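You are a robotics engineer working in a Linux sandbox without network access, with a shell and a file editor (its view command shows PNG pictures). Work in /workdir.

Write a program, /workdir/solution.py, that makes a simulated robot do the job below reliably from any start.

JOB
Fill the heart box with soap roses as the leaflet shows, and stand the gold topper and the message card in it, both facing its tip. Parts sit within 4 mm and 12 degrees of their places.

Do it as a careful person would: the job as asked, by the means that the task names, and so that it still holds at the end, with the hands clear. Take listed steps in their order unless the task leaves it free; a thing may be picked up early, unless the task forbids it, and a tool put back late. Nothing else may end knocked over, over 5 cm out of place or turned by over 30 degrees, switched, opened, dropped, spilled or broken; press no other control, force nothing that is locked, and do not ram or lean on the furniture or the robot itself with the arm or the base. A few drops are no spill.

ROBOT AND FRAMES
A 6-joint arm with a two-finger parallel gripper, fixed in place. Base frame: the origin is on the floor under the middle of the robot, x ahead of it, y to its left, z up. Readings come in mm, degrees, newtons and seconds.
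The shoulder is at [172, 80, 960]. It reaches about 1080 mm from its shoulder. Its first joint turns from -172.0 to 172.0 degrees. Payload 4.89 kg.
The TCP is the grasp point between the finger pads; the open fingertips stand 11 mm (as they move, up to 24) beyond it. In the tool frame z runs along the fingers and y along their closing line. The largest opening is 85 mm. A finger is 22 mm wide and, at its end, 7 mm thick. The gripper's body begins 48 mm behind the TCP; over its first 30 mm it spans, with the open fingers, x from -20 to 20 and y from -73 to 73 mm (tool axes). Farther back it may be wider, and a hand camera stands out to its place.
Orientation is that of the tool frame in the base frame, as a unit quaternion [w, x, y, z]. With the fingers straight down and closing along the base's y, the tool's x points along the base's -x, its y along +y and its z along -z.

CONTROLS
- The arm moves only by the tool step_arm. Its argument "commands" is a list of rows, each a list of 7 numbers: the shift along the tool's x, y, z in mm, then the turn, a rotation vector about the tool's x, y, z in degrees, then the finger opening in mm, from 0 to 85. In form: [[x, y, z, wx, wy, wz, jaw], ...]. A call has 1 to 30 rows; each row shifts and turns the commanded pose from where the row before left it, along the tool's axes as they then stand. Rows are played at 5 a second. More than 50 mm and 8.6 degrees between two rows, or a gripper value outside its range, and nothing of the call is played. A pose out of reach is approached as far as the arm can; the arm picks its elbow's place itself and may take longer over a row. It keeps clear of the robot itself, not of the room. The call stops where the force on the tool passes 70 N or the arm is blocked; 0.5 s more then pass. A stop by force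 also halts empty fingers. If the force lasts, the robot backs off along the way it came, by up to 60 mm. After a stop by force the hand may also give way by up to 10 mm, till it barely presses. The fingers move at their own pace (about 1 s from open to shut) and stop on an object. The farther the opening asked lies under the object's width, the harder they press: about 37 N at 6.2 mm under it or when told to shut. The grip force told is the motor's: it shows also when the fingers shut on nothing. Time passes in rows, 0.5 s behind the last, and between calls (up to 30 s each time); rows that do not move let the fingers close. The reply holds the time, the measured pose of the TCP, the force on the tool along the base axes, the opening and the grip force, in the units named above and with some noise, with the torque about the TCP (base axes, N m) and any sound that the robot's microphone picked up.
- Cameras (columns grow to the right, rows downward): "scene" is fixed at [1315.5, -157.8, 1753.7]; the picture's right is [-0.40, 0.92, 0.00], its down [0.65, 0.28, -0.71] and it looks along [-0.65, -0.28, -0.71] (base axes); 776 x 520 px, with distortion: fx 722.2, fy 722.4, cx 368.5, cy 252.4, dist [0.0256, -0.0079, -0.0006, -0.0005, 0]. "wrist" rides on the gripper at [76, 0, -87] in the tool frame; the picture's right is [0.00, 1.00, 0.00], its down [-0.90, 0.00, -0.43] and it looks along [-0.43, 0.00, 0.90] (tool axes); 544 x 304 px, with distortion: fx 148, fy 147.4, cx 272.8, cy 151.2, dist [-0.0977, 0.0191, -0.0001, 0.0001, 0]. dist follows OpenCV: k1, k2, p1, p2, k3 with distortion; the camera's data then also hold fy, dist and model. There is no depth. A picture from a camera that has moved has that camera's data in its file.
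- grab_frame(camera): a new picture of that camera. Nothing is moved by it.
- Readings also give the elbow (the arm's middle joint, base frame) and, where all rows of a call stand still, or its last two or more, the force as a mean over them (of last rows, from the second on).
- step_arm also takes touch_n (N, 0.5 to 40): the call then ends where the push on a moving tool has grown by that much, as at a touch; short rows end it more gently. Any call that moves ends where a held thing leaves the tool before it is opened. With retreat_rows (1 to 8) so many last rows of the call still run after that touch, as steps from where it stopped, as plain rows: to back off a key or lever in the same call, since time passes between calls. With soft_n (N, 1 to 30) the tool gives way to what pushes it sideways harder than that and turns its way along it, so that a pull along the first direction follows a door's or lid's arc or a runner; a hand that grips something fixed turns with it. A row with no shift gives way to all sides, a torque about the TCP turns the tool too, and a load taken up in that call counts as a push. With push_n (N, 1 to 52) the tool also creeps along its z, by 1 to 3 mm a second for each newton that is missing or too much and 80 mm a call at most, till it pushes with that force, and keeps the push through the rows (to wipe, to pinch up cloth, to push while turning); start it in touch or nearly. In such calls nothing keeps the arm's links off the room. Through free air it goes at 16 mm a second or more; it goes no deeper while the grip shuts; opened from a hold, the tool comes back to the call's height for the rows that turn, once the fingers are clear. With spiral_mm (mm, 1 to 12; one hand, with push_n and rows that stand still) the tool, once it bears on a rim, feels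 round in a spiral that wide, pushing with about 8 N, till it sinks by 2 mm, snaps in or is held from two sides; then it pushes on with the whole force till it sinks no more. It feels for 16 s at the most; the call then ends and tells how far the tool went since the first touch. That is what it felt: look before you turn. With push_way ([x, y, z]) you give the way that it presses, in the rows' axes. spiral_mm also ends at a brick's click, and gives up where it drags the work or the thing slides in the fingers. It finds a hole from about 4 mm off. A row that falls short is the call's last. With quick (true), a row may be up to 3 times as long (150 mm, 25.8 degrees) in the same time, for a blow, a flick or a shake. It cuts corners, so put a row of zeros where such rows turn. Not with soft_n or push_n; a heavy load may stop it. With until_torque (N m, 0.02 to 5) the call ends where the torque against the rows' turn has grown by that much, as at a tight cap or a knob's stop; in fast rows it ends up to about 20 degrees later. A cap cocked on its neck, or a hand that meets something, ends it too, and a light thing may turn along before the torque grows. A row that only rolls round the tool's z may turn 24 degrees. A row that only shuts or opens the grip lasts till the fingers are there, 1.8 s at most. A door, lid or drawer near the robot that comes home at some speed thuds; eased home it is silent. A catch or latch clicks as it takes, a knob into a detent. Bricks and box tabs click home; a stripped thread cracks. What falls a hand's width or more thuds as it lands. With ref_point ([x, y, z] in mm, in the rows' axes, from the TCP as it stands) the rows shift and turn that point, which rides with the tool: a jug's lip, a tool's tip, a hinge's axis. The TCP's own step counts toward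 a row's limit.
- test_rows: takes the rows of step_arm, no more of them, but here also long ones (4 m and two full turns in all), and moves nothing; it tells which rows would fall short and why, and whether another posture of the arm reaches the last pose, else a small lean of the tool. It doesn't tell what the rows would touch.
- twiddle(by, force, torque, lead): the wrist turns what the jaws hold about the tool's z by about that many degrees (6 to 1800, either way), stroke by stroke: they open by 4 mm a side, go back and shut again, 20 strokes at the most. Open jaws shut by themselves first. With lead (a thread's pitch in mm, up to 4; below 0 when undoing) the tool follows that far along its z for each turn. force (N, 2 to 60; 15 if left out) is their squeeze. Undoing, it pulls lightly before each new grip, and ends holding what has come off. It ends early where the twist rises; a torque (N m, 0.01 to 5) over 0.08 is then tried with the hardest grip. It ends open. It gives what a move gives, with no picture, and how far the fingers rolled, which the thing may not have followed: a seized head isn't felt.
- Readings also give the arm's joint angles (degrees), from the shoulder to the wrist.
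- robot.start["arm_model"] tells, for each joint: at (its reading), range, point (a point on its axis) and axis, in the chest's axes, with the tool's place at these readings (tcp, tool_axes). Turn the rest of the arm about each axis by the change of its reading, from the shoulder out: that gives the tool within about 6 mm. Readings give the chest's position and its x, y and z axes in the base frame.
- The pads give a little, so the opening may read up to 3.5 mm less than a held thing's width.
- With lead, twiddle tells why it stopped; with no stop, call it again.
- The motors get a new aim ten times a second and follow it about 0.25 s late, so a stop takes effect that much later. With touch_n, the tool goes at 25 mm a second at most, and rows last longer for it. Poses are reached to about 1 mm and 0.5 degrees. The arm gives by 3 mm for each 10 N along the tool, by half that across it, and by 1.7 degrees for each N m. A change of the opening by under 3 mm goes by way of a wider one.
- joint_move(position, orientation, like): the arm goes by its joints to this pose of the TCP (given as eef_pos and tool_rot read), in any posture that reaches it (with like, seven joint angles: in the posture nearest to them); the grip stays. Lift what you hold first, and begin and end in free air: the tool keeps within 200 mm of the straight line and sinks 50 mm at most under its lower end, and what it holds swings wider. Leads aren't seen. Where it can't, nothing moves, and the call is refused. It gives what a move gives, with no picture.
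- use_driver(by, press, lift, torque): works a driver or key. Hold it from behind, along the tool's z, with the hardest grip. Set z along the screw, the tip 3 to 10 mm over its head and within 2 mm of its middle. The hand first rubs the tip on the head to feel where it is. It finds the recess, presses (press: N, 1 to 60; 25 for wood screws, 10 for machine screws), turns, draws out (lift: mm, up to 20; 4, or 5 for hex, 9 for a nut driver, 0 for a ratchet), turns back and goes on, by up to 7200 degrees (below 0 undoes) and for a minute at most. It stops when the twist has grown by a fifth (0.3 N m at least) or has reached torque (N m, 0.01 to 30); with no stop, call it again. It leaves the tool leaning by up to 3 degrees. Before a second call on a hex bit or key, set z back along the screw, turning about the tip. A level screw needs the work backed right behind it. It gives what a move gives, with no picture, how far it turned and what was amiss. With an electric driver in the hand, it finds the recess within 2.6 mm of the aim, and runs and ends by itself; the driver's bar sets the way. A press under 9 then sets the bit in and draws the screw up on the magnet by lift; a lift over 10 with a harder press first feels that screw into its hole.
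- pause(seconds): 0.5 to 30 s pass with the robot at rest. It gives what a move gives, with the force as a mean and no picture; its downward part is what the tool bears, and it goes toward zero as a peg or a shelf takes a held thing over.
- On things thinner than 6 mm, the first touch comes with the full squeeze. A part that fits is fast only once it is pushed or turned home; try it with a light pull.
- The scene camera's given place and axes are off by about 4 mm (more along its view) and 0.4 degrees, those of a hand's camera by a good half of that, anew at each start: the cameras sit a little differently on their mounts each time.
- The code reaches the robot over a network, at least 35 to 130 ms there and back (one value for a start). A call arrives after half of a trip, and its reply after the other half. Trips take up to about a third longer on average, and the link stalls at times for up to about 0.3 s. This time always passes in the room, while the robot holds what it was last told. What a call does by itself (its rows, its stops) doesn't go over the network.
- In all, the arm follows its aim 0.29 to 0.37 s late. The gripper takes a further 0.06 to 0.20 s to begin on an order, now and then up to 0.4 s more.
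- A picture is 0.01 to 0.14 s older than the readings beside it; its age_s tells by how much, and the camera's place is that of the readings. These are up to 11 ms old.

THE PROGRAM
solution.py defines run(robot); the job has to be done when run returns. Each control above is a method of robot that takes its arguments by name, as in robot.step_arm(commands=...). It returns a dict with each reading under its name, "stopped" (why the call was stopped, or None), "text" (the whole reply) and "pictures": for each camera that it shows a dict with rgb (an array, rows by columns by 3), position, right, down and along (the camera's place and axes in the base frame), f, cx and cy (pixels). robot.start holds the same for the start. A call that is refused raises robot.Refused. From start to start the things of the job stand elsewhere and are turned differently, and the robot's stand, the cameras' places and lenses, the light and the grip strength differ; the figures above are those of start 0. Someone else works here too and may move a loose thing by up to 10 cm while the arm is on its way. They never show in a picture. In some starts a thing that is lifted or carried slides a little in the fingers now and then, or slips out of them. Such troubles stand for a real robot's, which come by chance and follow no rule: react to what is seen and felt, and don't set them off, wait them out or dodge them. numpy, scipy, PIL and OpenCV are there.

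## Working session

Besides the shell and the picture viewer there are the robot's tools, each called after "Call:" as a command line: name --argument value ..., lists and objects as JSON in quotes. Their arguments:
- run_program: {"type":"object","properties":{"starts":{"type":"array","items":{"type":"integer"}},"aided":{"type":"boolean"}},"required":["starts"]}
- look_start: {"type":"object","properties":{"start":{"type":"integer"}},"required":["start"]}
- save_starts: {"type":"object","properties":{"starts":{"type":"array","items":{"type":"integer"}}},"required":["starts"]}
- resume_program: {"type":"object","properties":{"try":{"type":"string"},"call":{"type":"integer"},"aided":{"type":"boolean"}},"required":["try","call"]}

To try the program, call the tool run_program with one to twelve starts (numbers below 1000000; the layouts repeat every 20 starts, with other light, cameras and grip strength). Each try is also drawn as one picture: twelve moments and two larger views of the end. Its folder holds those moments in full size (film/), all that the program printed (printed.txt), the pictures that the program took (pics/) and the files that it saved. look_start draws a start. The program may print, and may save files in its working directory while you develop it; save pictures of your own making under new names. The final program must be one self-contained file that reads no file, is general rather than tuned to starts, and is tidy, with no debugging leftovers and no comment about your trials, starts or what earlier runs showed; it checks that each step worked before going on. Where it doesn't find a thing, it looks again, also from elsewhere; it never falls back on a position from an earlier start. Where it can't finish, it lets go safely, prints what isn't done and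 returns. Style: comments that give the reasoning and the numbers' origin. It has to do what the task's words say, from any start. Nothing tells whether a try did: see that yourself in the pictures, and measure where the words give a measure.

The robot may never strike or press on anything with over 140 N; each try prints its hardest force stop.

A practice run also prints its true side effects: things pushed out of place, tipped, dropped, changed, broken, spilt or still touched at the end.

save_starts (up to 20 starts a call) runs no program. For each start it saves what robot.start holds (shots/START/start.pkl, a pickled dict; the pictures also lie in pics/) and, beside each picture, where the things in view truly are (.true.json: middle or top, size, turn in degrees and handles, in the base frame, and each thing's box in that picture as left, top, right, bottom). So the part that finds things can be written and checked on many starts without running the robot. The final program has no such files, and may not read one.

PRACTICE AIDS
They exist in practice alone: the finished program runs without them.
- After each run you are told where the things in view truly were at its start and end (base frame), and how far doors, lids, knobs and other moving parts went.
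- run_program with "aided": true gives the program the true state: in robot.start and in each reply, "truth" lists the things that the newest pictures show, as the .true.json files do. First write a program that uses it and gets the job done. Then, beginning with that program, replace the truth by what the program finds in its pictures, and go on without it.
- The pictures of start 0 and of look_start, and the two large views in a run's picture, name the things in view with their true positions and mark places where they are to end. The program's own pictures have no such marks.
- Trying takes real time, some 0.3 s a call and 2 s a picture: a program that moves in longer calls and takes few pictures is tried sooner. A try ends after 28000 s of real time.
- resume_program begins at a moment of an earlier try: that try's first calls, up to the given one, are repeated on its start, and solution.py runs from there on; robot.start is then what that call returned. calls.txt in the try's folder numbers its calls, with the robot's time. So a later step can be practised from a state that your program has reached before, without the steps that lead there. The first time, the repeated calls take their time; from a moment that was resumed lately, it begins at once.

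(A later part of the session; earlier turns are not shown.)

```bash
cd /workdir && cat p2.py
```

```text
@dataclass(eq=False)
class Rose:
    colour: str
    top: np.ndarray  # the middle of the top of its head


def find_roses(view, around, reach):
    """The red, pink and yellow roses whose tops are level with a point, near that point."""
    # Seen at a slant, a head's outline is centred on a point about 7 mm under its top.
    plan = Plan(view, Frame(around - 7 * UP, 0.0), reach + 35, 1.5)
    head, ring = plan.disc(16), plan.disc(28)
    roses = []
    for mask, yellow in ((is_rosy(plan.rgb), False), (is_golden(plan.rgb), True)):
        inner, outer = (cv2.filter2D(mask.astype(np.float32), -1, k.astype(np.float32))
                        for k in (head, ring))
        fit = ndimage.gaussian_filter((1.5 * inner - 0.5 * outer) / head.sum(), 1.5)
        for peak in np.argwhere((fit > 0.55) & (fit == ndimage.maximum_filter(fit, 21))):
            middle = plan.points[tuple(peak)]
            for _ in range(3):
                middle = plan.middle(mask & (np.linalg.norm(plan.points - middle, axis=-1) < 24))
            red, green, _ = plan.rgb[np.linalg.norm(plan.points - middle, axis=-1) < 12].mean(0)
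            colour = "yellow" if yellow else "red" if red > 2.7 * green else "pink"
            if apart(middle, around) < reach:
                roses.append(Rose(colour, middle + 7 * UP))
    return roses


RACK_CELLS = RACK_PITCH * np.array(list(itertools.product((-1, 0, 1), repeat=2)), float)


def find_racks(roses):
    """The frames of the 3 x 3 grids in which most of these roses stand."""
    tops, racks = [rose.top for rose in roses], []
    while True:
        best_count, best = 5, None
        for a, b in itertools.combinations(tops, 2):
            if abs(apart(a, b) - RACK_PITCH) > 7:
                continue
            for cell in RACK_CELLS:
                rack = Frame(Frame(a, yaw_of(b - a)).at(cell), yaw_of(b - a))
                count = sum(min(apart(place, top) for top in tops) < 12
                            for place in rack.at(RACK_CELLS))
                if count > best_count:
                    best_count, best = count, rack
        if best is None:
            return racks
        pairs = [(cell, top) for cell in RACK_CELLS for top in tops
                 if apart(best.at(cell), top) < 15]
        racks.append(fit_frame(best, *zip(*pairs)))
        tops = [top for top in tops if abs(best.local(top)).max() > 1.4 * RACK_PITCH]


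def fit_frame(frame, model, seen, stiffness=0.0):
    """The level frame that best lays the model's points on those seen. stiffness (mm for each
    degree) holds the old yaw where the points are too few or too close to tell a new one."""
    def misfit(x):
        fitted = Frame(np.r_[x[:2], frame.origin[2]], x[2])
        return np.r_[(fitted.at(model) - seen)[:, :2].ravel(), stiffness * (x[2] - frame.yaw)]

    x = least_squares(misfit, np.r_[frame.origin[:2], frame.yaw], loss="soft_l1", f_scale=0.7).x
    return Frame(np.r_[x[:2], frame.origin[2]], x[2])


def is_white_rose(view, top):
    """Whether the white rose stands at a place. It is as grey as the racks, but its petals
    give a grain of 0.05 and more, and a bare rack under 0.035."""
    plan = Plan(view, Frame(top - 3 * UP, 0.0), 20, 1.0)
    head = np.linalg.norm(plan.uv, axis=-1) < 16
    shade = np.log(plan.rgb.mean(-1))
    grain = np.percentile(abs(shade - ndimage.gaussian_filter(shade, 3))[head], 60)
    coloured = is_foam(plan.rgb) | is_rosy(plan.rgb) | is_golden(plan.rgb)
    log('  white?', top.round(), round(float(grain), 3), coloured[head].mean().round(2), np.median(plan.rgb[head]))  # dbg
    return grain > 0.04 and coloured[head].mean() < 0.3 and np.median(plan.rgb[head]) > 42


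def find_grey_blocks(view, around, reach):
    """The middles of grey patches on wood, as small as the stand or the holder with its sides."""
    plan = Plan(view, Frame(around, 0.0), reach, 2.0)
    mask = cv2.morphologyEx(is_grey(plan.rgb).astype(np.uint8), cv2.MORPH_OPEN, plan.disc(5))
    labels, count = ndimage.label(cv2.morphologyEx(mask, cv2.MORPH_CLOSE, plan.disc(4)))
    wood, blocks = is_wood(plan.rgb), []
    for label in range(1, count + 1):
        patch = labels == label
        if 500 < patch.sum() * plan.cell ** 2 < 5000:
            away = ndimage.distance_transform_edt(~patch) * plan.cell
            # The blocks read about 120; stray patches on the fingers or the floor, under 80.
            if wood[(away > 5) & (away < 20)].mean() > 0.55 and np.median(plan.rgb[patch]) > 88:
                blocks.append(plan.middle(patch))
    return sorted(blocks, key=lambda block: apart(block, around))


def find_holder(view, around):
    """The frame of the card's holder (u along its slit), seen from straight above, or None."""
    plan = Plan(view, Frame(around, 0.0), 75, 1.0)
    # Holder and card, which hides part of it, are both bluer than the board.
    pale = plan.rgb[..., 2] > 0.76 * plan.rgb[..., 0]
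    score, holder = plan.match(pale, rectangle(*HOLDER_SIZE), 8, 28)
    print('  holder score', round(float(score), 2), holder)  # dbg
    if score < 0.65:
        return None
    # A card twisted by over a degree jams in the slit. The true yaw is the one along which the
    # edges of holder, slit and card, averaged over their length, come out sharpest.
    grid = np.stack(np.meshgrid(np.arange(-28, 28.1, 0.5), np.arange(-24, 24.1, 0.25)), -1)
    yaws = holder.yaw + np.arange(-8, 8.05, 0.1)
    sharpness = [np.sum(np.diff(view.colours(Frame(holder.origin, yaw).at(grid))[..., 2].mean(1)) ** 2)
                 for yaw in yaws]
    return Frame(holder.origin, yaws[np.argmax(ndimage.gaussian_filter1d(sharpness, 5))])


def find_topper(view, around):
    """The frame of the topper's heart (u along its face), or None. From above it is a bar that
    is yellower than the board, glints and all."""
    plan = Plan(view, Frame(around, 0.0), 36, 0.5)
    yellow = plan.rgb[..., 1] - plan.rgb[..., 2]
    gold = np.clip(yellow / np.percentile(yellow, 65) - 1.15, 0, 0.3) / 0.3
    score, heart = plan.match(gold, rectangle(HEART_WIDTH, 5), 4, 15)
    print('  topper score', round(float(score), 2), heart)  # dbg
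    return heart if score > 0.4 else None


def shows_message(view, top):
    """Whether red writing shows on a card. top: the frame of its top edge (u along it).
    The writing lies 10 to 25 mm under that edge and reads 1.14 or more; blank card, 1.01."""
    across, under = np.meshgrid(np.arange(-14, 14, 0.5), np.arange(8, 32, 0.5))
    rgb = view.colours(top.at(np.stack([across, 0 * across], -1)) - under[..., None] * UP)
    paper, ink = np.percentile((rgb[..., 0] + rgb[..., 2]) / (2 * rgb[..., 1]), [30, 97])
    print('  message', round(float(paper), 2), round(float(ink / paper), 3))  # dbg
    return 0.88 < paper < 1.05 and ink > 1.06 * paper


def find_slot(view, guess):
    """The frame of the card's slot near a guess of it, or None."""
    plan = Plan(view, guess, 40, 0.5)
    near = (abs(plan.uv[..., 0]) < SLOT_LENGTH / 2 + 7) & (abs(plan.uv[..., 1]) < 7)
    dark = dark_marks(plan) * near
    labels, count = ndimage.label((dark > 0.5 * dark.max()) & ~is_rosy(plan.rgb))
    if dark.max() < 0.3 or count == 0:
        return None
    line = labels == 1 + np.argmax(np.bincount(labels.ravel())[1:])
    u, v = plan.uv[line].T
    slope, offset = np.polyfit(u, v, 1, w=np.sqrt(dark[line]))
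    ends = np.percentile(u, [2, 98])
    print('  slot', ends.round(1), round(offset, 2), round(np.degrees(slope), 2), dark.max().round(2))  # dbg
    if abs(ends[1] - ends[0] - SLOT_LENGTH) > 5:
        return None
    middle = ends.mean()
    return Frame(guess.at((middle, offset + slope * middle)), guess.yaw + np.degrees(slope))


def find_end(view, root, end, length, contrast, swing):
    """The pixel at which a thin thing that runs from root toward end really ends, and how
    strongly it stands out. It may have swung about root by up to swing mm at its end.

    contrast is a picture that is high on the thing and zero on the foam. The end is where the
    last `length` mm stand out most from their flanks, and what lies beyond them least."""
    tip, base, inner = view.pixels([end, root, end + unit(root - end) * length])
    span = np.linalg.norm(tip - inner)
    reach = swing * view.lens[0, 0] / np.linalg.norm(end - view.eye)
    shifts = np.arange(-reach, reach, 0.2)
    tips = tip + np.stack(np.meshgrid(shifts, shifts), -1).reshape(-1, 1, 2)
    along = (tips - base) / np.linalg.norm(tips - base, axis=-1, keepdims=True)
    aside = along[..., ::-1] * (1, -1)

    def ridge(first, last):
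        line = tips + along * np.linspace(first, last, 10)[:, None]
        middle, left, right = (
            ndimage.map_coordinates(contrast, (line + side * aside).T[::-1], order=1).T
            for side in (0, -4, 4))
        return middle - np.maximum(left, right)

    # Only an unbroken line can be the thing, which rules out holes. Of the ends of such lines,
    # the true one has the sharpest step.
    body = ridge(-span, -2).min(1)
    step = ridge(-2.5, 0).mean(1) - ridge(0, 2.5).mean(1).clip(0)
    best = np.argmax(np.where(body >= 0.4 * body.max(), step, -np.inf))
    # Sideways, the middle of the last few pixels is more exact than the best step.
    sides = np.linspace(-3, 3, 25)
    patch = (tips[best] + along[best] * np.linspace(-5, -1, 9)[:, None])[:, None] \
        + aside[best] * sides[:, None]
    profile = ndimage.map_coordinates(contrast, patch.T[::-1], order=1).mean(1)
    weights = (profile - (profile.max() + max(profile[0], profile[-1])) / 2).clip(1e-9)
    return tips[best, 0] + aside[best, 0] * np.average(sides, weights=weights), body[best]


def darkness(view):
    """A picture that is high on a dark green stem and zero on foam."""
    green = np.asarray(view.picture["rgb"], np.float32)[..., 1]
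    return 1 - green / np.maximum(cv2.morphologyEx(green, cv2.MORPH_CLOSE, np.ones((11, 11))), 1)


def warmth(view):
    """A picture that is high on cream and gold and zero on foam, whether lit or shaded."""
    rgb = view.picture["rgb"] * view.balance / FOAM_RGB
    return (rgb[..., 0] - rgb[..., 1]).astype(np.float32)
```

```bash
cd /workdir && cat p3.py dbg.py build.py ed.py res.py geo.py
```

```text
# ---------------------------------------------------------------------------- the arm

class Trouble(Exception):
    """A step didn't work."""


class Slipped(Trouble):
    """The part is no longer in the fingers."""


CAMERA = np.array([76.0, 0.0, -87.0])  # in the tool frame


def hand(yaw, lean=0.0):
    """The hand pointing down with its camera toward yaw. A positive lean tips it toward the
    camera's side, so that the camera sees more of what hangs under the fingers."""
    upright = np.stack([heading(yaw), -heading(yaw + 90), -UP], 1)
    return Rotation.from_matrix(upright) * Rotation.from_rotvec([0, -np.radians(lean), 0])


def hand_points():
    """Points 6 mm apart throughout the lower hand, opened for a rose, in the tool frame."""
    blocks = [((-11, 11), (23, 31), (-17, 22)),      # a pad
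              ((-19, 19), (23, 53), (-40, -17)),     # its knuckle
              ((-20, 20), (0, 73), (-90, -40)),      # the links
              ((-58, 38), (0, 38), (-130, -88)),     # the body
              ((64, 100), (0, 15), (-125, -86))]     # the camera
    half = np.array([point for block in blocks for point in itertools.product(
        *(np.linspace(low, high, int((high - low) / 6) + 2) for low, high in block))])
    return np.vstack([half, half * (1, -1, 1)])


class Arm:
    """Moves to poses in the base frame. step_arm adds its rows to the pose last commanded,
    so that pose (aim) is kept here beside the measured one."""

    def __init__(self, robot):
        self.robot, self.jaw = robot, 85.0
        self.read(robot.start)
        self.aim, self.aim_turn = self.place, self.turn

    def read(self, reply):
        w, x, y, z = reply["tool_rot"]
        self.place, self.turn = np.array(reply["eef_pos"], float), Rotation.from_quat([x, y, z, w])
        self.width = reply["gripper_width"]
        self.force, self.torque = np.array(reply["ft_force"]), np.array(reply["torque"])

    def point(self, in_tool):
        return self.place + self.turn.apply(in_tool)

    def rows(self, place, turn, step):
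        """Equal rows from the aim to a pose, within the limits of 50 mm and 8.6 degrees."""
        shift, twist = place - self.aim, (self.aim_turn.inv() * turn).as_rotvec()
        count = int(max(np.linalg.norm(shift) / step, np.degrees(np.linalg.norm(twist)) / 8)) + 1
        turns = self.aim_turn * Rotation.from_rotvec(np.outer(np.arange(count) / count, twist))
        return [[*row.tolist(), *np.degrees(twist / count).tolist(), self.jaw]
                for row in turns.inv().apply(shift / count)]

    def reaches(self, place, turn):
        reply = self.robot.test_rows(commands=self.rows(place, turn, 400)[:30])
        return "every row is in reach" in reply["text"]

    def move(self, place=None, turn=None, jaw=None, step=45.0, rest=0, **options):
        """One straight move, then `rest` still rows. Returns why it stopped early, or None."""
        place = self.aim if place is None else place
        turn = self.aim_turn if turn is None else turn
        self.jaw = self.jaw if jaw is None else float(jaw)
        rows = self.rows(place, turn, step) + [[0.0] * 6 + [self.jaw]] * rest
        for first in range(0, len(rows), 30):
            reply = self.robot.step_arm(commands=rows[first:first + 30], **options)
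            self.read(reply)
            log('   mv %.1f' % reply['time_s'], place.round(1), (self.place - place).round(1), 'w', self.width, reply['grip_force'], reply['ft_force'], reply['torque'], str(reply['stopped'])[:45])  # dbg
            if reply["stopped"]:
                self.aim, self.aim_turn = self.place, self.turn
                if "left the tool" in reply["stopped"]:
                    raise Slipped("it slipped out of the fingers")
                return reply["stopped"]
        # A row out of reach ends a call without a stop. Otherwise the arm is within 5 mm.
        if np.linalg.norm(self.place - place) > 9 or (self.turn.inv() * turn).magnitude() > 0.04:
            log(reply['text'])  # dbg
            self.aim, self.aim_turn = self.place, self.turn
            return "fell short"
        self.aim, self.aim_turn = place, turn
        return None

    def go(self, place=None, turn=None, **options):
        """A move through free air, which nothing should stop."""
        place = self.aim if place is None else place
        turn = self.aim_turn if turn is None else turn
        stopped = self.move(place, turn, **options)
        if stopped == "fell short":  # or the aim was out of step, which that has mended
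            stopped = self.move(place, turn, **options)
        if stopped:
            raise Trouble(f"the arm {stopped}")

    def rise(self, z, **options):
        if self.aim[2] < z - 1:
            self.go(np.r_[self.aim[:2], z], **options)

    def travel(self, place, turn, height, **options):
        """Up to a height, across, and down to a pose."""
        self.rise(height)
        over = np.r_[place[:2], max(height, place[2])]
        # The wrist can't turn the camera through the side that faces away from the robot.
        side = bearing(place)
        before, after = (wrap(yaw_of(t.apply([1, 0, 0])) - side) for t in (self.aim_turn, turn))
        if abs(after - before) > 170:
            self.go((self.aim + over) / 2, hand(side + (before + after) / 2))
        if over[2] > place[2] + 1:
            self.go(over, turn)
        self.go(place, turn, **options)

    def settle(self, in_tool, goal, tolerance):
        """Brings a point of the tool to a goal nearby, unless it touches something. The joints
        stick and leave 1 to 3 mm of error, which the readings show, so it is commanded away."""
        for _ in range(6):
            error = goal - self.point(in_tool)
            if (np.linalg.norm(error * (1, 1, 0.3)) < tolerance
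                    or self.move(self.aim + error * 0.85, step=3, rest=1, touch_n=5)):
                return

    def give_way(self):
        """Yields a little to the twist and the side load on a part that binds in a slit."""
        self.go(rest=3)  # still rows give the load as a mean
        print('binds', self.force, self.torque)  # dbg
        twist = np.radians(np.clip(5 * self.torque[2], -1, 1))
        self.go(self.aim + np.r_[np.clip(0.3 * self.force[:2], -1, 1), 0],
                Rotation.from_rotvec(twist * UP) * self.aim_turn, rest=1)

    def draw_out(self, length):
        """Lifts a gripped part out of its holder. The board is loose and would come along with
        a part that binds, so the pull is kept to 3 N."""
        top = self.aim[2] + length
        for _ in range(6):
            if not self.move(np.r_[self.aim[:2], top], step=3, touch_n=3):
                return
            self.give_way()
        raise Trouble("it is stuck in its holder")

    def lower(self, depth, force, step):
        """Goes down until it touches with this force. Returns whether it did."""
        return bool(self.move(self.aim - depth * UP, step=step, touch_n=force))


def bearing(place):
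    """The heading from a place to the robot. With the camera on that side the hand leans away
    from the robot, which lengthens its reach, and keeps off whatever stands behind the work."""
    return yaw_of(SHOULDER - place)


@dataclass
class Held:
    """A part in the fingers, in the tool frame. Where it slides, it swings about the pads."""
    pivot: np.ndarray  # where the pads hold it
    foot: np.ndarray   # the middle of its lower end
    mark: np.ndarray   # the point of that end which the camera sees
    width: float       # the opening at which it was gripped
    home: np.ndarray   # where its foot stood, in the base frame
    home_turn: Rotation  # how the hand was turned there
    home_depth: float  # how deep it stood there

    @property
    def axis(self):
        return unit(self.foot - self.pivot)

    def swing_to(self, eye, ray):
        """Swings it until its mark lies on a ray from the camera."""
        arm, to_pivot = self.mark - self.pivot, self.pivot - eye
        beyond = np.sqrt(max(arm @ arm - to_pivot @ to_pivot + (ray @ to_pivot) ** 2, 0))
        seen = eye + ray * (ray @ to_pivot + beyond)
        swing = turn_between(arm, seen - self.pivot)
        self.foot, self.mark = self.pivot + swing.apply([self.foot - self.pivot, arm])

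    def lengthen(self, by):
        shift = self.axis * by
        self.foot, self.mark = self.foot + shift, self.mark + shift


def turn_between(a, b):
    """The smallest turn that takes one direction to another."""
    axis = np.cross(unit(a), unit(b))
    sine = np.linalg.norm(axis)
    return Rotation.from_rotvec(axis * np.arctan2(sine, unit(a) @ unit(b)) / max(sine, 1e-9))
import builtins as _b
_LOG = open('log.txt', 'w'); _CROPS = []
np.set_printoptions(precision=2, suppress=True, linewidth=200, legacy='1.25')
def log(*a): _LOG.write(' '.join(map(str, a)) + '\n'); _LOG.flush()
def print(*a):
    log(*a)
    if not str(a[0]).startswith(('  ', 'calib', 'holders', 'stock')): _b.print(*a)
def dbg_crop(view, a, b):
    x, y = int(a[0]) - 24, int(a[1]) - 24
    im = cv2.resize(np.ascontiguousarray(view.picture['rgb'][y:y + 48, x:x + 48, ::-1]), None, fx=4, fy=4, interpolation=cv2.INTER_CUBIC)
    for p, c in ((a, (255, 0, 0)), (b, (0, 255, 255))): cv2.circle(im, tuple(np.round((p - (x, y) + .5) * 4 - .5).astype(int).tolist()), 1, c, -1)
    _CROPS.append(im); ims = _CROPS + [im * 0] * (-len(_CROPS) % 10)
    cv2.imwrite('ends.png', np.vstack([np.hstack(ims[k:k + 10]) for k in range(0, len(ims), 10)]))
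import sys,re
s=''.join(open(f'/workdir/p{i}.py').read() for i in (1,2,3,4))
if len(sys.argv)>1 and sys.argv[1]=='final': s=''.join(l for l in s.splitlines(True) if not l.rstrip().endswith('# dbg'))
else: s+='\n'+open('/workdir/dbg.py').read()
if len(sys.argv)>2: s+='\n'+open(sys.argv[2]).read()
open('/workdir/solution.py','w').write(s)
def sub(f,a,b):
    s=open(f).read(); assert s.count(a)==1,(f,a,s.count(a)); open(f,'w').write(s.replace(a,b))
def rep(f,start,end,new):
    s=open(f).read(); assert s.count(start)==1,(start,s.count(start)); a=s.index(start); b=s.index(end,a+1) if end else len(s); open(f,'w').write(s[:a]+new+s[b:])
import sys,glob,re
for d in sorted(glob.glob(f'runs/{sys.argv[1]}_start*')):
    for l in open(d+'/log.txt'):
        if re.search(sys.argv[2],l): print(d[9:],l.rstrip()[:170])
import numpy as np, cv2, pickle
def project(c,P):
    P=np.asarray(P,float); d=P-np.asarray(c['position'])
    z=d@np.asarray(c['along']); x=d@np.asarray(c['right'])/z; y=d@np.asarray(c['down'])/z
    k1,k2,p1,p2,k3=c['dist']; r2=x*x+y*y; k=1+k1*r2+k2*r2**2+k3*r2**3
    xd=x*k+2*p1*x*y+p2*(r2+2*x*x); yd=y*k+p1*(r2+2*y*y)+2*p2*x*y
    return np.stack([c['f']*xd+c['cx'],c['fy']*yd+c['cy']],-1)
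def rays(c,uv):
    uv=np.asarray(uv,float).reshape(-1,1,2)
    K=np.array([[c['f'],0,c['cx']],[0,c['fy'],c['cy']],[0,0,1]])
    n=cv2.undistortPointsIter(uv,K,np.asarray(c['dist'],float),None,None,(3,50,1e-8)).reshape(-1,2)
    return n[:,:1]*np.asarray(c['right'])+n[:,1:]*np.asarray(c['down'])+np.asarray(c['along'])
def onplane(c,uv,z):
    r=rays(c,uv); p=np.asarray(c['position']); return p+r*((z-p[2])/r[:,2:3])
def ortho(c,o,ex,ey,w,h,s):
    u,v=np.meshgrid(np.arange(int(w*s))/s,np.arange(int(h*s))/s)
    P=np.asarray(o)+u[...,None]*np.asarray(ex)+v[...,None]*np.asarray(ey)
    uv=project(c,P).astype(np.float32)
    return cv2.remap(c['rgb'],uv[...,0],uv[...,1],cv2.INTER_CUBIC)
def start(i): return pickle.load(open(f'/workdir/shots/{i}/start.pkl','rb'))
import json
def pic(path):
    c=json.load(open(path[:-4]+'.json')); c['rgb']=cv2.imread(path)[:,:,::-1].copy(); return c
import glob,re
def runviews(d,View,Frame,Plan,FOAM_RGB):
    F=sorted(glob.glob(d+'/pics/*wrist.png')); l=[x for x in open(d+'/log.txt') if x.startswith('calib')][-1]
    n=list(map(float,re.findall(r'-?\d+\.?\d*',l))); m=np.array(n[:6]); box=Frame(np.array(n[6:9]),n[9])
    p=Plan(View(pic(F[1]),m),box,60,2); bal=FOAM_RGB/np.median(p.rgb.reshape(-1,3),0)
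    return [View(pic(f),m,bal) for f in F],box,F
```

```bash
cd /workdir && sed -n 1,330p p4.py
```

```text
# ---------------------------------------------------------------------------- the job

# At these leans the stem's tip shows beyond the rose's head or the topper's collar. With more
# lean the fingers would brush the neighbouring roses.
ROSE_LEAN, TOPPER_LEAN = 13.0, 20.0
# A head grips at 35 mm; 5 mm less presses with about 20 N, which is gentle on soap.
ROSE_OPEN, ROSE_GRIP, ROSE_RELEASE = 46.0, 30.0, 44.0
FLAT_OPEN = 30.0    # for the card and the topper, which may lean by 10 mm in their holders
FINGER_REACH = 24.0  # the fingertips beyond the TCP
HOVER = HEAD_HEIGHT + 8  # a part's foot this high over the foam passes over the roses
# Tipped by this, the card's lower corner leads the other by 6 mm. It is set down CARD_MARGIN
# inside the slot's end, which is more than the camera may be wrong about it.
CARD_TIP, CARD_MARGIN = 8.0, 11.0
# A hole takes a stem from 2 mm off, and the slot takes the card's corner from 0.5 mm off.
ROUND_PROBES = [2.2 * heading(angle)[:2] for angle in (0, 180, 90, 270, 45, 225, 135, 315)]
SLOT_PROBES = [(0, v) for v in (0.6, -0.6, 0, 1.2, -1.2, 0.3, -0.3, 1.8, -1.8, 0.9, -0.9, 0)]
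TRIES = 4  # for each part


class Job:
    def __init__(self, robot):
        self.robot, self.arm = robot, Arm(robot)
        self.mount, self.balance = np.zeros(6), np.ones(3)
        self.hand_points = hand_points()
        self.box = self.holder = self.topper = self.held = None
        self.stock = []     # the roses in the racks
        self.filled = set()  # the holes that hold their parts

    # ------------------------------------------------------------------------ looking

    @property
    def foam(self):
        return self.box.origin[2]

    def look(self, camera="wrist"):
        picture = self.robot.grab_frame(camera=camera)["pictures"][camera]
        return View(picture, self.mount, self.balance) if camera == "wrist" else View(picture)

    def look_from(self, eye, yaw, lean):
        """A picture with the camera at eye; the hand leans further where the arm's reach asks."""
        for more in (0, 12, 24):
            turn = hand(yaw, lean + more)
            place = eye - turn.apply(CAMERA)
            if self.arm.reaches(place, turn):
                self.arm.travel(place, turn, self.travel_height(), rest=2)
                return self.look()
        raise Trouble("a place to look from is out of reach")

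    def look_down_on(self, place, height, yaw=None):
        """A view from straight above; the lean brings the place near the picture's middle."""
        return self.look_from(place + height * UP, bearing(place) if yaw is None else yaw, -10)

    def overview(self, yaw_change=0.0):
        """From 340 mm up the whole board shows, with its length across the picture."""
        yaw = self.box.yaw + self.camera_side(90, -90) + yaw_change
        return self.look_down_on(self.box.origin, 340, yaw)

    def travel_height(self):
        """The TCP's height at which empty fingers pass over everything, even a standing card."""
        return self.foam + SEATED_TOP["card"] + FINGER_REACH + 10

    def sightings(self):
        """Pictures in which to seek the box: those at hand, then from other places."""
        yield View(self.robot.start["pictures"]["scene"])
        yield View(self.robot.start["pictures"]["wrist"])
        height = max(self.arm.place[2], SHOULDER[2]) + 120
        first = yaw_of(self.arm.place - SHOULDER)
        for swing in (0, -40, -80, -40, 0, 40, 80):
            place = np.r_[(SHOULDER + 480 * heading(first + swing))[:2], height]
            self.arm.travel(place, hand(bearing(place), -10), height, rest=2)
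            yield self.look("scene")
            yield self.look()

    def find_box(self):
        """Finds the box, and calibrates the hand camera and the colours on it."""
        for sighting in self.sightings():
            self.box = find_empty_box(sighting)
            if self.box and self.measure_box():
                return
        self.box = None
        raise Trouble("the heart box wasn't found")

    def measure_box(self):
        for _ in range(2):  # a guess from afar is up to 100 mm off; from above, about 10 mm
            view, guess = self.overview(), self.box
            self.box = find_empty_box(view) or guess
            if np.linalg.norm(self.box.origin - guess.origin) < 60:
                break
        if self.box is guess:
            return False
        # Turning the hand tells the mount's sideways error from the box's place, and leaning
        # it tells the error along the fingers from the box's height.
        pictures, side = [view.picture], bearing(self.box.origin)
        for turn, lean, back, height in ((-60, 0, 60, 230), (0, -20, 0, 240), (0, 20, 130, 190),
                                         (60, 0, 60, 230)):
            eye = self.box.origin + back * heading(side + turn) + height * UP
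            pictures.append(self.look_from(eye, side + turn, lean).picture)
        mount, box, misfit = calibrate(pictures, self.box)
        print('calib', mount.round(2), box.origin.round(1), round(box.yaw, 2), round(misfit, 3))  # dbg
        if misfit > 0.25:  # a good fit leaves under 0.1 pixel
            return False
        self.mount, self.box = mount, box
        foam = Plan(View(view.picture, mount), box, 60, 2.0).rgb
        self.balance = FOAM_RGB / np.median(foam.reshape(-1, 3), 0)
        return True

    def in_box(self, place):
        return cv2.pointPolygonTest(OUTLINE, tuple(self.box.local(place).tolist()), False) > 0

    def top_at(self, hole):
        """The top of the part that belongs in a hole, once it is seated."""
        return self.box.at(hole, SEATED_TOP[PARTS[hole]])

    def follow_box(self, view):
        """Updates the box, which is light and slides, from the holes that show. Returns them."""
        found = find_holes(view, self.box, [hole for hole in HOLES if hole not in self.filled], 7)
        if found:
            self.box = fit_frame(self.box, list(found), list(found.values()), stiffness=0.3)
        return found

    def box_has_moved(self, view):
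        """Whether the green fits the heart clearly better elsewhere. The holes alone can't
        tell, as their pattern repeats."""
        anywhere, _ = match_box(view, self.box.origin, 110, self.box.yaw + np.arange(-40, 41, 10))
        here, _ = match_box(view, self.box.origin, 6, [self.box.yaw])
        log('  moved?', round(float(anywhere), 3), round(float(here), 3))  # dbg
        return anywhere > here + 0.04

    def find_box_again(self):
        """Finds the box from above, roughly by its outline and then by its holes and roses.
        Returns the picture."""
        for yaw_change in (0, 40):
            view = self.overview(yaw_change)
            score, box = match_box(view, self.box.origin, 130)
            roses = find_roses(view, box.origin + HEAD_HEIGHT * UP, 140)
            marks = {hole: rose.top for hole in HOLES for rose in roses
                     if rose.colour == PARTS[hole] and apart(rose.top, box.at(hole)) < 15}
            marks.update(find_holes(view, box, HOLES, 12))
            if score > 0.2 and len(marks) >= 8:  # full of roses, the box still scores 0.4
                before = self.box  # dbg
                self.box = fit_frame(box, list(marks), list(marks.values()))
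                print('  box again', round(float(score), 2), len(marks), box.origin - self.box.origin, round(box.yaw - self.box.yaw, 1), 'from before', self.box.origin - before.origin, round(self.box.yaw - before.yaw, 2))  # dbg
                if apart(self.box.origin, before.origin) > 6: print('BOX MOVED', self.box)  # dbg
                return view
        raise Trouble("the heart box was lost from sight")

    def take_stock(self, view):
        """Adds the roses outside the box to the stock. The white one is as grey as the racks;
        it is sought in the cells that the coloured ones leave free."""
        def is_new(top):
            return not self.in_box(top) and all(apart(top, rose.top) > 25 for rose in self.stock)

        level = self.box.origin + ROSE_TOP * UP
        self.stock += [rose for rose in find_roses(view, level, 430) if is_new(rose.top)]
        if "white" in self.missing():
            self.stock += [Rose("white", top) for rack in find_racks(self.stock)
                           for top in rack.at(RACK_CELLS) if is_new(top) and is_white_rose(view, top)]

    def sight_block(self, block):
        """Goes over a small grey block. Returns it as the card's holder, or else the topper
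        that stands in it, with None for the other."""
        view = self.look_down_on(np.r_[block[:2], self.foam], 230)
        holder = find_holder(view, np.r_[block[:2], self.foam + HOLDER_TOP])
        if holder:
            return holder, None
        return None, find_topper(view, np.r_[block[:2], self.foam + TOPPER_TOP - 7])

    def missing(self):
        """The parts still to be placed that weren't found."""
        found = Counter([rose.colour for rose in self.stock]
                        + ["card"] * bool(self.holder) + ["topper"] * bool(self.topper))
        return Counter(part for hole, part in PARTS.items() if hole not in self.filled) - found

    def survey(self):
        """Finds the parts still to be placed, looking again from other angles for missing ones."""
        self.stock, self.holder, self.topper = [], None, None
        for yaw_change in (0, 30, -20):
            view = self.overview(yaw_change)
            self.take_stock(view)
            for block in find_grey_blocks(view, self.box.origin + (HOLDER_TOP + 4) * UP, 430):
                if {"card", "topper"} & set(self.missing()):
                    holder, topper = self.sight_block(block)
                    self.holder, self.topper = self.holder or holder, self.topper or topper
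            print('stock', ''.join(sorted(r.colour[0] for r in self.stock)), self.holder, self.topper)  # dbg
            if not self.missing():
                return
            print('MISSING', self.missing())  # dbg

    # ------------------------------------------------------------------------ keeping clear

    def obstacles(self):
        """What stands up from the board, as upright cylinders: (middle of the top, radius)."""
        things = [(rose.top, HEAD_RADIUS) for rose in self.stock]
        things += [(self.top_at(hole), CARD_WIDTH / 2) for hole in self.filled]
        if self.holder:
            things += [(self.holder.at((u, 0), CARD_TOP - HOLDER_TOP), 14) for u in (-12, 0, 12)]
        if self.topper:
            things += [(self.topper.at((u, 0), 7), 11) for u in (-12, 0, 12)]
        return things

    def clearance(self, place, turn, target):
        """The gap between the hand in a pose and everything but the thing at target."""
        points = place + turn.apply(self.hand_points)
        return min(np.maximum(np.linalg.norm(points[:, :2] - top[:2], axis=1) - radius,
                              points[:, 2] - top[2]).min()
                   for top, radius in self.obstacles() if apart(top, target) > 20)

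    def carry_height(self, goal, hang):
        """The TCP's height at which a part that hangs so far under it clears the way to goal."""
        way = np.linspace(self.arm.place, goal, 30)
        tops = [top[2] for top, radius in self.obstacles()
                if np.linalg.norm(way[:, :2] - top[:2], axis=1).min() < radius + 45]
        return max([self.foam + HOVER] + [top + 12 for top in tops]) + hang

    def nearest_yaw(self, yaws, place):
        return min(yaws, key=lambda yaw: abs(wrap(yaw - bearing(place))))

    def camera_side(self, *sides):
        """Of some headings in the box's frame, the one that points most toward the robot."""
        return self.nearest_yaw(self.box.yaw + np.array(sides), self.box.origin) - self.box.yaw

    # ------------------------------------------------------------------------ gripping

    def grip(self, place, turn, jaw, widths, descent):
        """Comes down on a part from `descent` above, feeling its way, and closes on it."""
        arm = self.arm
        arm.go(place + descent * UP, turn, rest=1)
        arm.settle(np.zeros(3), place + descent * UP, 1.0)
        if arm.lower(descent, force=6, step=5):
            raise Trouble("the fingers met something on the way down")
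        arm.settle(np.zeros(3), place, 0.8)
        arm.go(jaw=jaw, rest=2)
        if not widths[0] < arm.width < widths[1]:
            raise Trouble(f"the fingers closed to {arm.width:.1f} mm, which doesn't fit the part")

    def take(self, pivot, foot, mark, depth):
        """Draws out the part just gripped. Its points are given in the base frame."""
        arm = self.arm
        points = arm.turn.inv().apply(np.array([pivot, foot, mark]) - arm.place)
        points[:, 1] = 0  # the pads have centred it
        self.held = Held(*points, arm.width, arm.point(points[1]), arm.aim_turn, depth)
        arm.draw_out(depth + 2)

    def check_grip(self):
        if self.arm.width < self.held.width - 1.0:
            raise Slipped("it slipped out of the fingers")

    def carry(self, foot, turn):
        """Brings the held part's foot to a point, over whatever stands on the way."""
        place = foot - turn.apply(self.held.foot)
        self.arm.travel(place, turn, self.carry_height(place, place[2] - foot[2]), rest=2)
        self.check_grip()

    def measure_held(self, view, contrast, length, swing):
        """Finds the held part's mark against the foam, and so how the part hangs."""
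        arm, held = self.arm, self.held
        root = held.mark - (held.foot - held.pivot)
        pixel, strength = find_end(view, arm.point(root), arm.point(held.mark), length,
                                   contrast(view), swing)
        log('  end', (pixel - view.pixels(arm.point(held.mark))).round(2), round(float(strength), 2))  # dbg
        dbg_crop(view, view.pixels(arm.point(held.mark)), pixel)  # dbg
        if strength > 0.06:  # the parts give 0.15 and more; unseen, it is taken to hang as gripped
            ray = unit(view.on_level(pixel, self.foam)[0] - view.eye)
            before = held.foot  # dbg
            held.swing_to(arm.turn.inv().apply(view.eye - arm.place), arm.turn.inv().apply(ray))
            log('  foot moved', (held.foot - before).round(2))  # dbg

    def upright(self, turn):
        """The hand's turn, tipped by up to 12 degrees so that a part that has swung is upright."""
        tilt = turn_between(turn.apply(self.held.axis), -UP).as_rotvec()
        angle = np.degrees(np.linalg.norm(tilt))
        return turn if angle < 2 else Rotation.from_rotvec(tilt * min(1, 12 / angle)) * turn

    def offer(self, point, mouth, turn, tolerance):
        """Aims a point of the held part at a mouth and lowers it by up to 7 mm past it, gently
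        enough not to shift it in the fingers (13 N do). Returns how deep it went."""
        arm = self.arm

        def height():
            return arm.point(point)[2] - mouth[2]

        if height() > 12:  # it hovers: across first, then down between the roses
            arm.go(mouth + height() * UP - turn.apply(point) + arm.aim - arm.place, turn)
            arm.lower(height() - 5, force=5, step=5)
        arm.settle(point, mouth + 2.5 * UP, tolerance)
        log('  aimed', (arm.point(point) - mouth).round(2))  # dbg
        if height() < 8:  # else something is in its way
            arm.lower(height() + 7, force=4, step=1.5)
        self.check_grip()
        log('  offered', (arm.point(point) - mouth).round(1))  # dbg
        return -height()

    def enter(self, aim, tolerance, probes, enough):
        """Gets the held part's mark into a mouth, by more than `enough` mm. aim() takes a look,
        measures the part and returns the mouth and the hand's turn. After a miss it looks again,
        then also tries the probes, which are offsets in the box's frame."""
        for attempt, probe in enumerate([(0, 0)] * 2 + probes):
            if attempt < 2 or attempt % 4 == 0:
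                mouth, turn = aim()
            sunk = self.offer(self.held.mark, Frame(mouth, self.box.yaw).at(probe), turn, tolerance)
            if sunk > enough:
                if attempt: print('enter', len(self.filled), 'try', attempt)  # dbg
                return
            if -6 < sunk < -0.5:  # it met the foam early, so it has slid down in the fingers
                self.held.lengthen(-sunk)
            self.arm.rise(self.arm.aim[2] + 3 + max(sunk, 0), step=5)
        raise Trouble("it wouldn't go in")

    def push_home(self, floor):
        """Lowers a part that has entered until its foot is on this level, yielding where it
        binds. Returns by how much it falls short."""
        arm = self.arm
        for force, step in ((6, 2.5), (10, 1.5), (10, 1.5)):
            arm.lower(arm.point(self.held.foot)[2] - floor + 2, force, step)
            short = arm.point(self.held.foot)[2] - floor
            if short < 2:
                break
            arm.give_way()
        self.check_grip()
        log('  short', round(short, 1))  # dbg
        tilt = np.degrees(turn_between(self.held.home_turn.apply(self.held.axis), -UP).magnitude())  # dbg
        if abs(short) > 1.5 or tilt > 5: print('seat', len(self.filled), 'short %.1f swung %.1f' % (short, tilt))  # dbg
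        return short

    def release(self, jaw):
        self.arm.go(jaw=jaw, rest=1)
        self.held = None
        self.arm.rise(self.arm.aim[2] + FINGER_REACH + 12, step=12)
```

```bash
cd /workdir && sed -n 330,630p p4.py; cat probe.py
```

```text
        self.arm.rise(self.arm.aim[2] + FINGER_REACH + 12, step=12)

    def press_home(self, hole):
        """Presses a loose part down with the shut fingertips, which feel whether its top is
        then where it belongs."""
        arm, top = self.arm, self.top_at(hole)
        turn = hand(self.box.yaw + self.camera_side(0, 180))
        arm.travel(top + (FINGER_REACH + 30) * UP, turn, self.travel_height(), jaw=0)
        arm.lower(34, force=9, step=1.5)
        proud = arm.place[2] - FINGER_REACH - top[2]
        print('pressed', round(proud, 1))  # dbg
        arm.rise(arm.aim[2] + 15, step=8)
        if proud > 3:
            raise Trouble(f"it stands {proud:.0f} mm too high")

    def leave_seated(self, hole, depth, jaw):
        """Pushes home a part that has entered its hole, and lets go. Where it stops shorter than
        a swing in the fingers explains, it is checked by a press from above."""
        short = self.push_home(self.foam - depth)
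        self.release(jaw)
        if abs(short) > 2.5:
            self.press_home(hole)
        self.filled.add(hole)

    # ------------------------------------------------------------------------ roses

    def sight_rose(self, rose, turn):
        """Corrects a rose's place from above it. Returns whether it is still there."""
        # From this height the fingers clear the card too, should the board have been moved.
        place = np.r_[rose.top[:2], self.foam + CARD_TOP + FINGER_REACH + 6]
        self.arm.travel(place, turn, place[2], jaw=ROSE_OPEN, rest=1)
        view = self.look()
        if rose.colour == "white":  # it stands in a grid with its neighbours
            shifts = [seen.top - other.top for seen in find_roses(view, rose.top, 95)
                      for other in self.stock if apart(seen.top, other.top) < 10]
            if len(shifts) < 2:
                return False
            rose.top = rose.top + np.median(shifts, 0)
            return is_white_rose(view, rose.top)
        for seen in find_roses(view, rose.top, 12):
            if seen.colour == rose.colour:
                rose.top = seen.top
                log('  rose', rose.top.round(1))  # dbg
                return True
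        return False

    def rose_grip(self, rose, yaw):
        """The TCP's place: level with the head's top, shifted so that the leaning pads are
        centred on the head 11 mm lower, where it is widest."""
        return rose.top + 11 * np.tan(np.radians(ROSE_LEAN)) * heading(yaw)

    def pick_rose(self, colour, place_yaw):
        stock = [rose for rose in self.stock if rose.colour == colour]
        if not stock:
            raise Trouble(f"no {colour} rose was found")
        rose = min(stock, key=lambda rose: apart(rose.top, self.box.origin))

        def merit(yaw):  # 8 mm of room is enough; beyond that, less turning is better
            room = self.clearance(self.rose_grip(rose, yaw), hand(yaw, ROSE_LEAN), rose.top)
            return min(room, 8) - 0.01 * abs(wrap(yaw - place_yaw))

        yaws = sorted(place_yaw + np.arange(-60, 61, 15), key=merit, reverse=True)
        yaw = next((yaw for yaw in yaws
                    if self.arm.reaches(self.rose_grip(rose, yaw), hand(yaw, ROSE_LEAN))), None)
        if yaw is None:
            self.stock.remove(rose)
            raise Trouble(f"a {colour} rose is out of reach")
        turn = hand(yaw, ROSE_LEAN)
        log('pick', colour, rose.top.round(), yaw, merit(yaw))  # dbg
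        if not self.sight_rose(rose, turn):
            raise Trouble(f"the {colour} rose isn't where it was")
        self.grip(self.rose_grip(rose, yaw), turn, ROSE_GRIP, (32, 39), FINGER_REACH + 6)
        self.stock.remove(rose)
        tip = rose.top - (HEAD_HEIGHT + STEM_LENGTH) * UP
        self.take(rose.top - 11 * UP, tip, tip, STEM_LENGTH)

    def aim_stem(self, hole, side, lean, contrast, swing):
        """Hovers where the camera sees the stem's tip against bare foam, 20 mm short of the hole,
        and measures both. side: the camera's heading in the box's frame."""
        for _ in range(3):
            turn = hand(self.box.yaw + side, lean)
            backdrop = self.box.at(hole) - 20 * heading(self.box.yaw + side)
            if hole == TOPPER_HOLE:  # there a rose stands in that place
                backdrop = self.box.at(np.add(hole, (0, -14)))
            sight = turn.apply(self.held.mark - CAMERA)
            self.carry(backdrop + sight * HOVER / sight[2], turn)
            view = self.look()
            found = {} if self.box_has_moved(view) else self.follow_box(view)
            if hole in found:
                self.measure_held(view, contrast, 10, swing)
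                log('  hole', found[hole].round(2), (found[hole] - self.box.at(hole)).round(2), len(found))  # dbg
                return (found[hole] + self.box.at(hole)) / 2, self.upright(turn)
            print('HOLE NOT SEEN', hole, len(found))  # dbg
            self.find_box_again()
        raise Trouble("its hole wasn't seen")

    def plant_rose(self, hole):
        # On a diagonal of the grid the fingers have room between the neighbouring heads.
        side = self.camera_side(45, 135, 225, 315)
        self.pick_rose(PARTS[hole], self.box.yaw + side)
        self.enter(lambda: self.aim_stem(hole, side, ROSE_LEAN, darkness, 11), 0.6, ROUND_PROBES, 4)
        self.leave_seated(hole, STEM_LENGTH, ROSE_RELEASE)

    # ------------------------------------------------------------------------ card and topper

    def message_shows_toward(self, top, side):
        """Looks at a standing card from one side. top: the frame of its top edge."""
        self.arm.go(jaw=85)
        view = self.look_from(top.origin + 150 * heading(side) + 112 * UP, side, 20)
        return shows_message(view, top)

    def aim_card(self, side):
        """Measures the slot from straight above, then the card's near corner against the foam
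        just beside the slot. Returns where that corner is to go, and the tipped hand's turn."""
        for _ in range(3):
            turn, guess = hand(self.box.yaw + side), Frame(self.box.at(SLOT), self.box.yaw)
            self.carry(guess.origin + HOVER * UP - turn.apply(CAMERA * (1, 0, 0)), turn)
            view = self.look()
            slot = None if self.box_has_moved(view) else find_slot(view, guess)
            if slot:
                self.box = Frame(self.box.origin + slot.origin - guess.origin, self.box.yaw)
                self.carry(slot.at((0, 5), HOVER), turn)
                self.measure_held(self.look(), warmth, 50, 18)
                return (slot.origin + (SLOT_LENGTH / 2 - CARD_MARGIN) * heading(slot.yaw + side),
                        self.upright(turn) * Rotation.from_euler("y", -CARD_TIP, degrees=True))
            print('SLOT NOT SEEN')  # dbg
            self.find_box_again()
        raise Trouble("its slot wasn't seen")

    def work_card_in(self, side):
        """With one corner in the slot, the card's lower edge rests on the slot's far end. It
        is stepped along until the other corner drops in too, and then stood upright."""
        arm, held, yaw = self.arm, self.held, self.box.yaw + side
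        for count in range(14):
            before = arm.place[2]
            # The slot is 2 mm longer than the card, so a step of 1.5 mm can't pass the place.
            arm.go(arm.aim + 1.5 * heading(yaw))
            arm.lower(4, force=4, step=1.5)
            log('  card at', self.box.local(arm.point(held.mark)), round(arm.point(held.mark)[2] - self.foam, 1))  # dbg
            if before - arm.place[2] > 1.5:  # riding on its edge, it sinks by 0.2 mm a step
                turn = self.upright(hand(yaw))
                arm.go(arm.aim + arm.aim_turn.apply(held.foot) - turn.apply(held.foot), turn, step=3)
                print('  card in after', count)  # dbg
                return
        raise Trouble("only one corner would go in")

    def stand_card(self, hole):
        if self.holder:
            self.holder, _ = self.sight_block(self.holder.origin)
        if not self.holder:
            raise Trouble("it wasn't found")
        top = Frame(np.r_[self.holder.origin[:2], self.foam + CARD_TOP], self.holder.yaw)
        near = self.nearest_yaw(top.yaw + np.array([90, -90]), top.origin)
        facing = near if self.message_shows_toward(top, near) else near + 180
        swing = self.box.yaw + 90 - facing  # this turns the message toward the box's tip
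        yaw = min(top.yaw + np.array([0, 180]), key=lambda yaw: max(
            abs(wrap(yaw - bearing(top.origin))), abs(wrap(yaw + swing - bearing(self.box.origin)))))
        self.arm.travel(top.origin + 45 * UP, hand(yaw), self.travel_height(), jaw=FLAT_OPEN)
        self.grip(top.origin, hand(yaw), 0, (0.7, 4), FINGER_REACH + 6)
        self.holder = None
        foot = top.origin - CARD_HEIGHT * UP
        self.take(top.origin - 11 * UP, foot, foot + CARD_WIDTH / 2 * heading(yaw), 16)
        side = yaw + swing - self.box.yaw
        self.enter(lambda: self.aim_card(side), 0.35, SLOT_PROBES, 2)
        self.work_card_in(side)
        self.leave_seated(hole, CARD_DEPTH, FLAT_OPEN)

    def stand_topper(self, hole):
        if self.topper:
            _, self.topper = self.sight_block(self.topper.origin)
        if not self.topper:
            raise Trouble("it wasn't found")
        top = np.r_[self.topper.origin[:2], self.foam + TOPPER_TOP]
        yaw = self.nearest_yaw(self.topper.yaw + np.array([0, 180]), top)
        place = top - 3 * UP + 11 * np.tan(np.radians(TOPPER_LEAN)) * heading(yaw)
        turn = hand(yaw, TOPPER_LEAN)
        self.arm.travel(place + 45 * UP, turn, self.travel_height(), jaw=FLAT_OPEN)
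        self.grip(place, turn, 0, (1.5, 5), FINGER_REACH + 8)
        self.topper = None
        foot = top - TOPPER_HEIGHT * UP
        self.take(top - 14 * UP, foot, foot, TOPPER_DEPTH)
        side = self.camera_side(0, 180)  # its two faces are alike
        self.enter(lambda: self.aim_stem(hole, side, TOPPER_LEAN, warmth, 16), 0.5, ROUND_PROBES, 4)
        self.leave_seated(hole, TOPPER_DEPTH, FLAT_OPEN)

    # ------------------------------------------------------------------------ checking and mending

    def stands(self, hole, overview):
        """Whether the part that belongs in a hole is seen standing there, facing the right way."""
        top = Frame(self.top_at(hole), self.box.yaw)
        if PARTS[hole] == "card":
            return self.message_shows_toward(top, self.box.yaw + 90)
        if PARTS[hole] == "topper":
            heart = find_topper(self.look_down_on(self.box.at(hole), 230), top.origin - 7 * UP)
            print('  topper at', heart and (top.local(heart.origin), round(wrap(2 * (heart.yaw - top.yaw)) / 2, 1)))  # dbg
            return bool(heart) and abs(wrap(2 * (heart.yaw - top.yaw))) < 2 * 12
        if PARTS[hole] == "white":
            return is_white_rose(overview, top.origin)
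        return any(rose.colour == PARTS[hole] for rose in find_roses(overview, top.origin, 6))

    def inspect(self, holes):
        """Looks at some holes that should be filled. Returns those whose parts don't show."""
        for _ in range(2):
            view = self.find_box_again()
            holes = [hole for hole in holes if not self.stands(hole, view)]
            if not holes:
                break
            print('NOT SEEN STANDING', holes)  # dbg
        return holes

    def put_back(self):
        """Returns the held part to where it stood. If it won't go in there, it is let go while
        it rests on its holder, so that it doesn't fall."""
        held = self.held
        mouth = held.home + held.home_depth * UP
        self.carry(np.r_[mouth[:2], self.foam + HOVER], held.home_turn)
        for probe in [(0, 0)] + ROUND_PROBES:
            self.arm.rise(self.arm.aim[2] + 3, step=5)
            if self.offer(held.foot, mouth + np.r_[probe, 0], self.upright(held.home_turn), 0.5) > 4:
                self.push_home(held.home[2])
                break
        self.release(held.width + 10)

    def free_hand(self):
        """Leaves the hand empty, open and high, whatever went wrong."""
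        if self.held:
            with suppress(Slipped):
                self.put_back()
        self.held = None
        self.arm.go(jaw=max(self.arm.width + 10, FLAT_OPEN) if self.arm.jaw < self.arm.width else None)
        self.arm.rise(self.travel_height(), step=12)

    def give_up(self):
        """Where even the way back is barred, a held part is set down on what lies under it."""
        with suppress(Trouble, self.robot.Refused):
            if self.held:
                self.arm.lower(HOVER - HOLDER_TOP + 60, force=4, step=5)
                self.release(self.held.width + 10)
            self.arm.rise(self.arm.aim[2] + 60, step=12)

    def fill(self, hole):
        """Puts a part in its hole. After a mishap everything is sought anew, as anything may
        have moved, and a part that slipped may have dropped into its hole."""
        part = PARTS[hole]
        place = {"card": self.stand_card, "topper": self.stand_topper}.get(part, self.plant_rose)
        for attempt in range(TRIES):
            try:
                if attempt:
                    if self.stands(hole, self.find_box_again()):
                        self.press_home(hole)
                        self.filled.add(hole)
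                    self.survey()
                if hole not in self.filled:
                    place(hole)
                return
            except Trouble as why:
                print(f"{describe(hole)}: {why}")
                print('TROUBLE at', self.arm.place, self.held and self.held.home); self.look(); self.look('scene')  # dbg
                if isinstance(why, Slipped):
                    self.held = None
                self.free_hand()

    def do_step(self, step):
        """Does one step of the leaflet and checks it; what isn't seen in place is done again."""
        for _ in range(2):
            for hole in step:
                if hole not in self.filled:
                    self.fill(hole)
            lacking = self.inspect([hole for hole in step if hole in self.filled])
            if not lacking:
                return
            self.filled -= set(lacking)
            self.survey()


def describe(hole):
    part = PARTS[hole]
    if part in ("card", "topper"):
        return f"the {part}"
    return f"the {part} rose {hole[0]:+.0f} mm across and {hole[1]:+.0f} mm toward the tip"


def run(robot):
    job = Job(robot)
    try:
        job.find_box()
        job.survey()
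        for step in LEAFLET:
            job.do_step(step)
        # Placing the card and the topper, the hand has passed over the roses once more.
        job.filled -= set(job.inspect([hole for hole in job.filled if hole not in LEAFLET[-1]]))
    except (Trouble, robot.Refused) as why:
        print(f"Stopped: {why}")
        job.give_up()
    for hole in PARTS:
        if hole not in job.filled:
            print(f"Not done: {describe(hole)}")
    if len(job.filled) == len(PARTS):
        print("The box is filled as the leaflet shows.")
def run(robot):
    job=Job(robot)
    job.mount=np.array(MOUNT); job.box=Frame(np.array([506.5,-488.9,794.09]),0.9)
    job.filled=set(HOLES)-{TOPPER_HOLE}; job.balance=np.array(BAL)
    job.find_box_again(); job.survey()
    job.do_step(LEAFLET[2]); print(job.inspect([h for h in job.filled if h not in LEAFLET[-1]]), len(job.filled))
MOUNT=[1.29, 2.38, -1.06, -0.06, 0.45, -0.41]
BAL=[1.1583480740179353, 1.2405708463327163, 1.2552026164912495]
```

```bash
cd /workdir && ls runs/ && ls runs/017_start47/pics | tail -50 | tr '\n' ' ' && grep -n "slot\|  end\|foot moved\|offered\|card\|aimed" runs/017_start47/log.txt | tail -70
```

```text
002_start12
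003_start0
004_start0
005_start0
006_start0
006_start1
006_start2
006_start3
006_start4
006_start5
007_start2
008_start13
009_start1
009_start14
009_start17
009_start26
009_start8
009_start9
011_start2
012_start2
013_start2
014_start0
014_start1
014_start4
015_start3
015_start4
015_start5
015_start6
016_start5
017_start47
017_start48
017_start49
017_start50
017_start51
017_start52
428_wrist.json 428_wrist.png 439_wrist.json 439_wrist.png 442_wrist.json 442_wrist.png 447_wrist.json 447_wrist.png 459_wrist.json 459_wrist.png 463_wrist.json 463_wrist.png 478_wrist.json 478_wrist.png 482_wrist.json 482_wrist.png 521_wrist.json 521_wrist.png 522_scene.json 522_scene.png 547_wrist.json 547_wrist.png 551_wrist.json 551_wrist.png 554_wrist.json 554_wrist.png 557_wrist.json 557_wrist.png 560_wrist.json 560_wrist.png 563_wrist.json 563_wrist.png 567_wrist.json 567_wrist.png 589_wrist.json 589_wrist.png 593_wrist.json 593_wrist.png 617_wrist.json 617_wrist.png 631_wrist.json 631_wrist.png 644_wrist.json 644_wrist.png 648_wrist.json 648_wrist.png 651_wrist.json 651_wrist.png 654_wrist.json 654_wrist.png 264:  end [-0.05 -0.05] 0.3
265:  foot moved [ 0.07 -0.05 -0.02]
270:  aimed [0.01 0.2  3.4 ]
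272:  offered [-0.5 -0.5 -7.5]
291:  end [-0.72 -0.81] 0.29
292:  foot moved [ 1.07 -0.74 -0.27]
297:  aimed [0.31 0.4  2.82]
299:  offered [ 1.1 -0.3 -7. ]
318:  end [-0.12  0.05] 0.34
319:  foot moved [-0.06 -0.12  0.01]
324:  aimed [ 0.16 -0.24  2.71]
326:  offered [ 0.2 -1.2 -7.8]
347:  end [-0.32 -0.61] 0.37
348:  foot moved [ 0.81 -0.33 -0.2 ]
353:  aimed [0.23 0.53 2.21]
355:  offered [ 0.9 -0.5 -6.6]
376:  end [0.19 0.23] 0.38
377:  foot moved [-0.3   0.2   0.07]
383:  aimed [-0.46  0.1   3.  ]
385:  offered [ 0.3 -0.5 -6.9]
407:  end [-0.15 -0.45] 0.19
408:  foot moved [ 0.59 -0.16 -0.14]
416:  aimed [-0.22  0.2   2.61]
418:  offered [ 0.2  0.3 -6.7]
437:  end [-0.39 -0.38] 0.25
438:  foot moved [ 0.51 -0.4  -0.12]
443:  aimed [ 0.4  -0.11  3.6 ]
445:  offered [-0.2 -0.9 -6.8]
463:  end [-0.29 -0.3 ] 0.27
464:  foot moved [ 0.4 -0.3 -0.1]
469:  aimed [0.25 0.22 3.4 ]
471:  offered [-0.1 -0.4 -6.5]
496:  slot [-20.5  21. ] 0.39 -0.41 0.51
500:  end [-0.36 10.48] 0.25
501:  foot moved [-16.44  -0.53  -1.25]
510:  aimed [-1.03  0.08  3.36]
512:  offered [-0.6  0.5 -1.9]
518:  slot [-20.7  20.5] -0.21 -0.43 0.43
522:  end [-0.33  0.46] 0.24
523:  foot moved [-0.71 -0.47 -0.11]
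532:  aimed [-0.49  0.1   2.72]
534:  offered [-0.1 -0.9 -2.2]
538:  card at [-11.23 -83.55] -2.3
541:  card at [-12.84 -84.44] -2.2
544:  card at [-14.44 -84.03] -2.2
547:  card at [-15.94 -83.71] -2.1
550:  card at [-17.43 -83.5 ] -2.1
553:  card at [-19.63 -83.59] -2.0
556:  card at [-20.94 -83.68] -2.0
559:  card at [-22.34 -83.97] -2.1
562:  card at [-23.39 -83.31] -2.0
565:  card at [-24.31 -83.  ] -2.0
568:  card at [-26.85 -83.53] -2.0
571:  card at [-27.77 -84.18] -1.9
574:  card at [-30.68 -83.59] -1.5
577:  card at [-32.18 -83.89] -1.4
578:the card: only one corner would go in
587:  aimed [-0.13 -0.22  2.66]
589:  offered [-0.1 -1.  -8. ]
649:  slot [-21.5  20. ] 0.05 -0.05 0.54
653:  end [-0.53 -6.52] 0.29
654:  foot moved [10.13 -0.69 -0.49]
659:  aimed [-0.21 -0.02  2.85]
661:  offered [ 0.4  0.1 -5.7]
664:  card at [-12.71 -83.22] -9.9
666:  card in after 0
701:  end [-1.02  0.1 ] 0.33
702:  foot moved [-0.14 -1.27  0.04]
708:  aimed [-0.03 -0.49  2.81]
710:  offered [ 0.2  0.6 -7.8]
```

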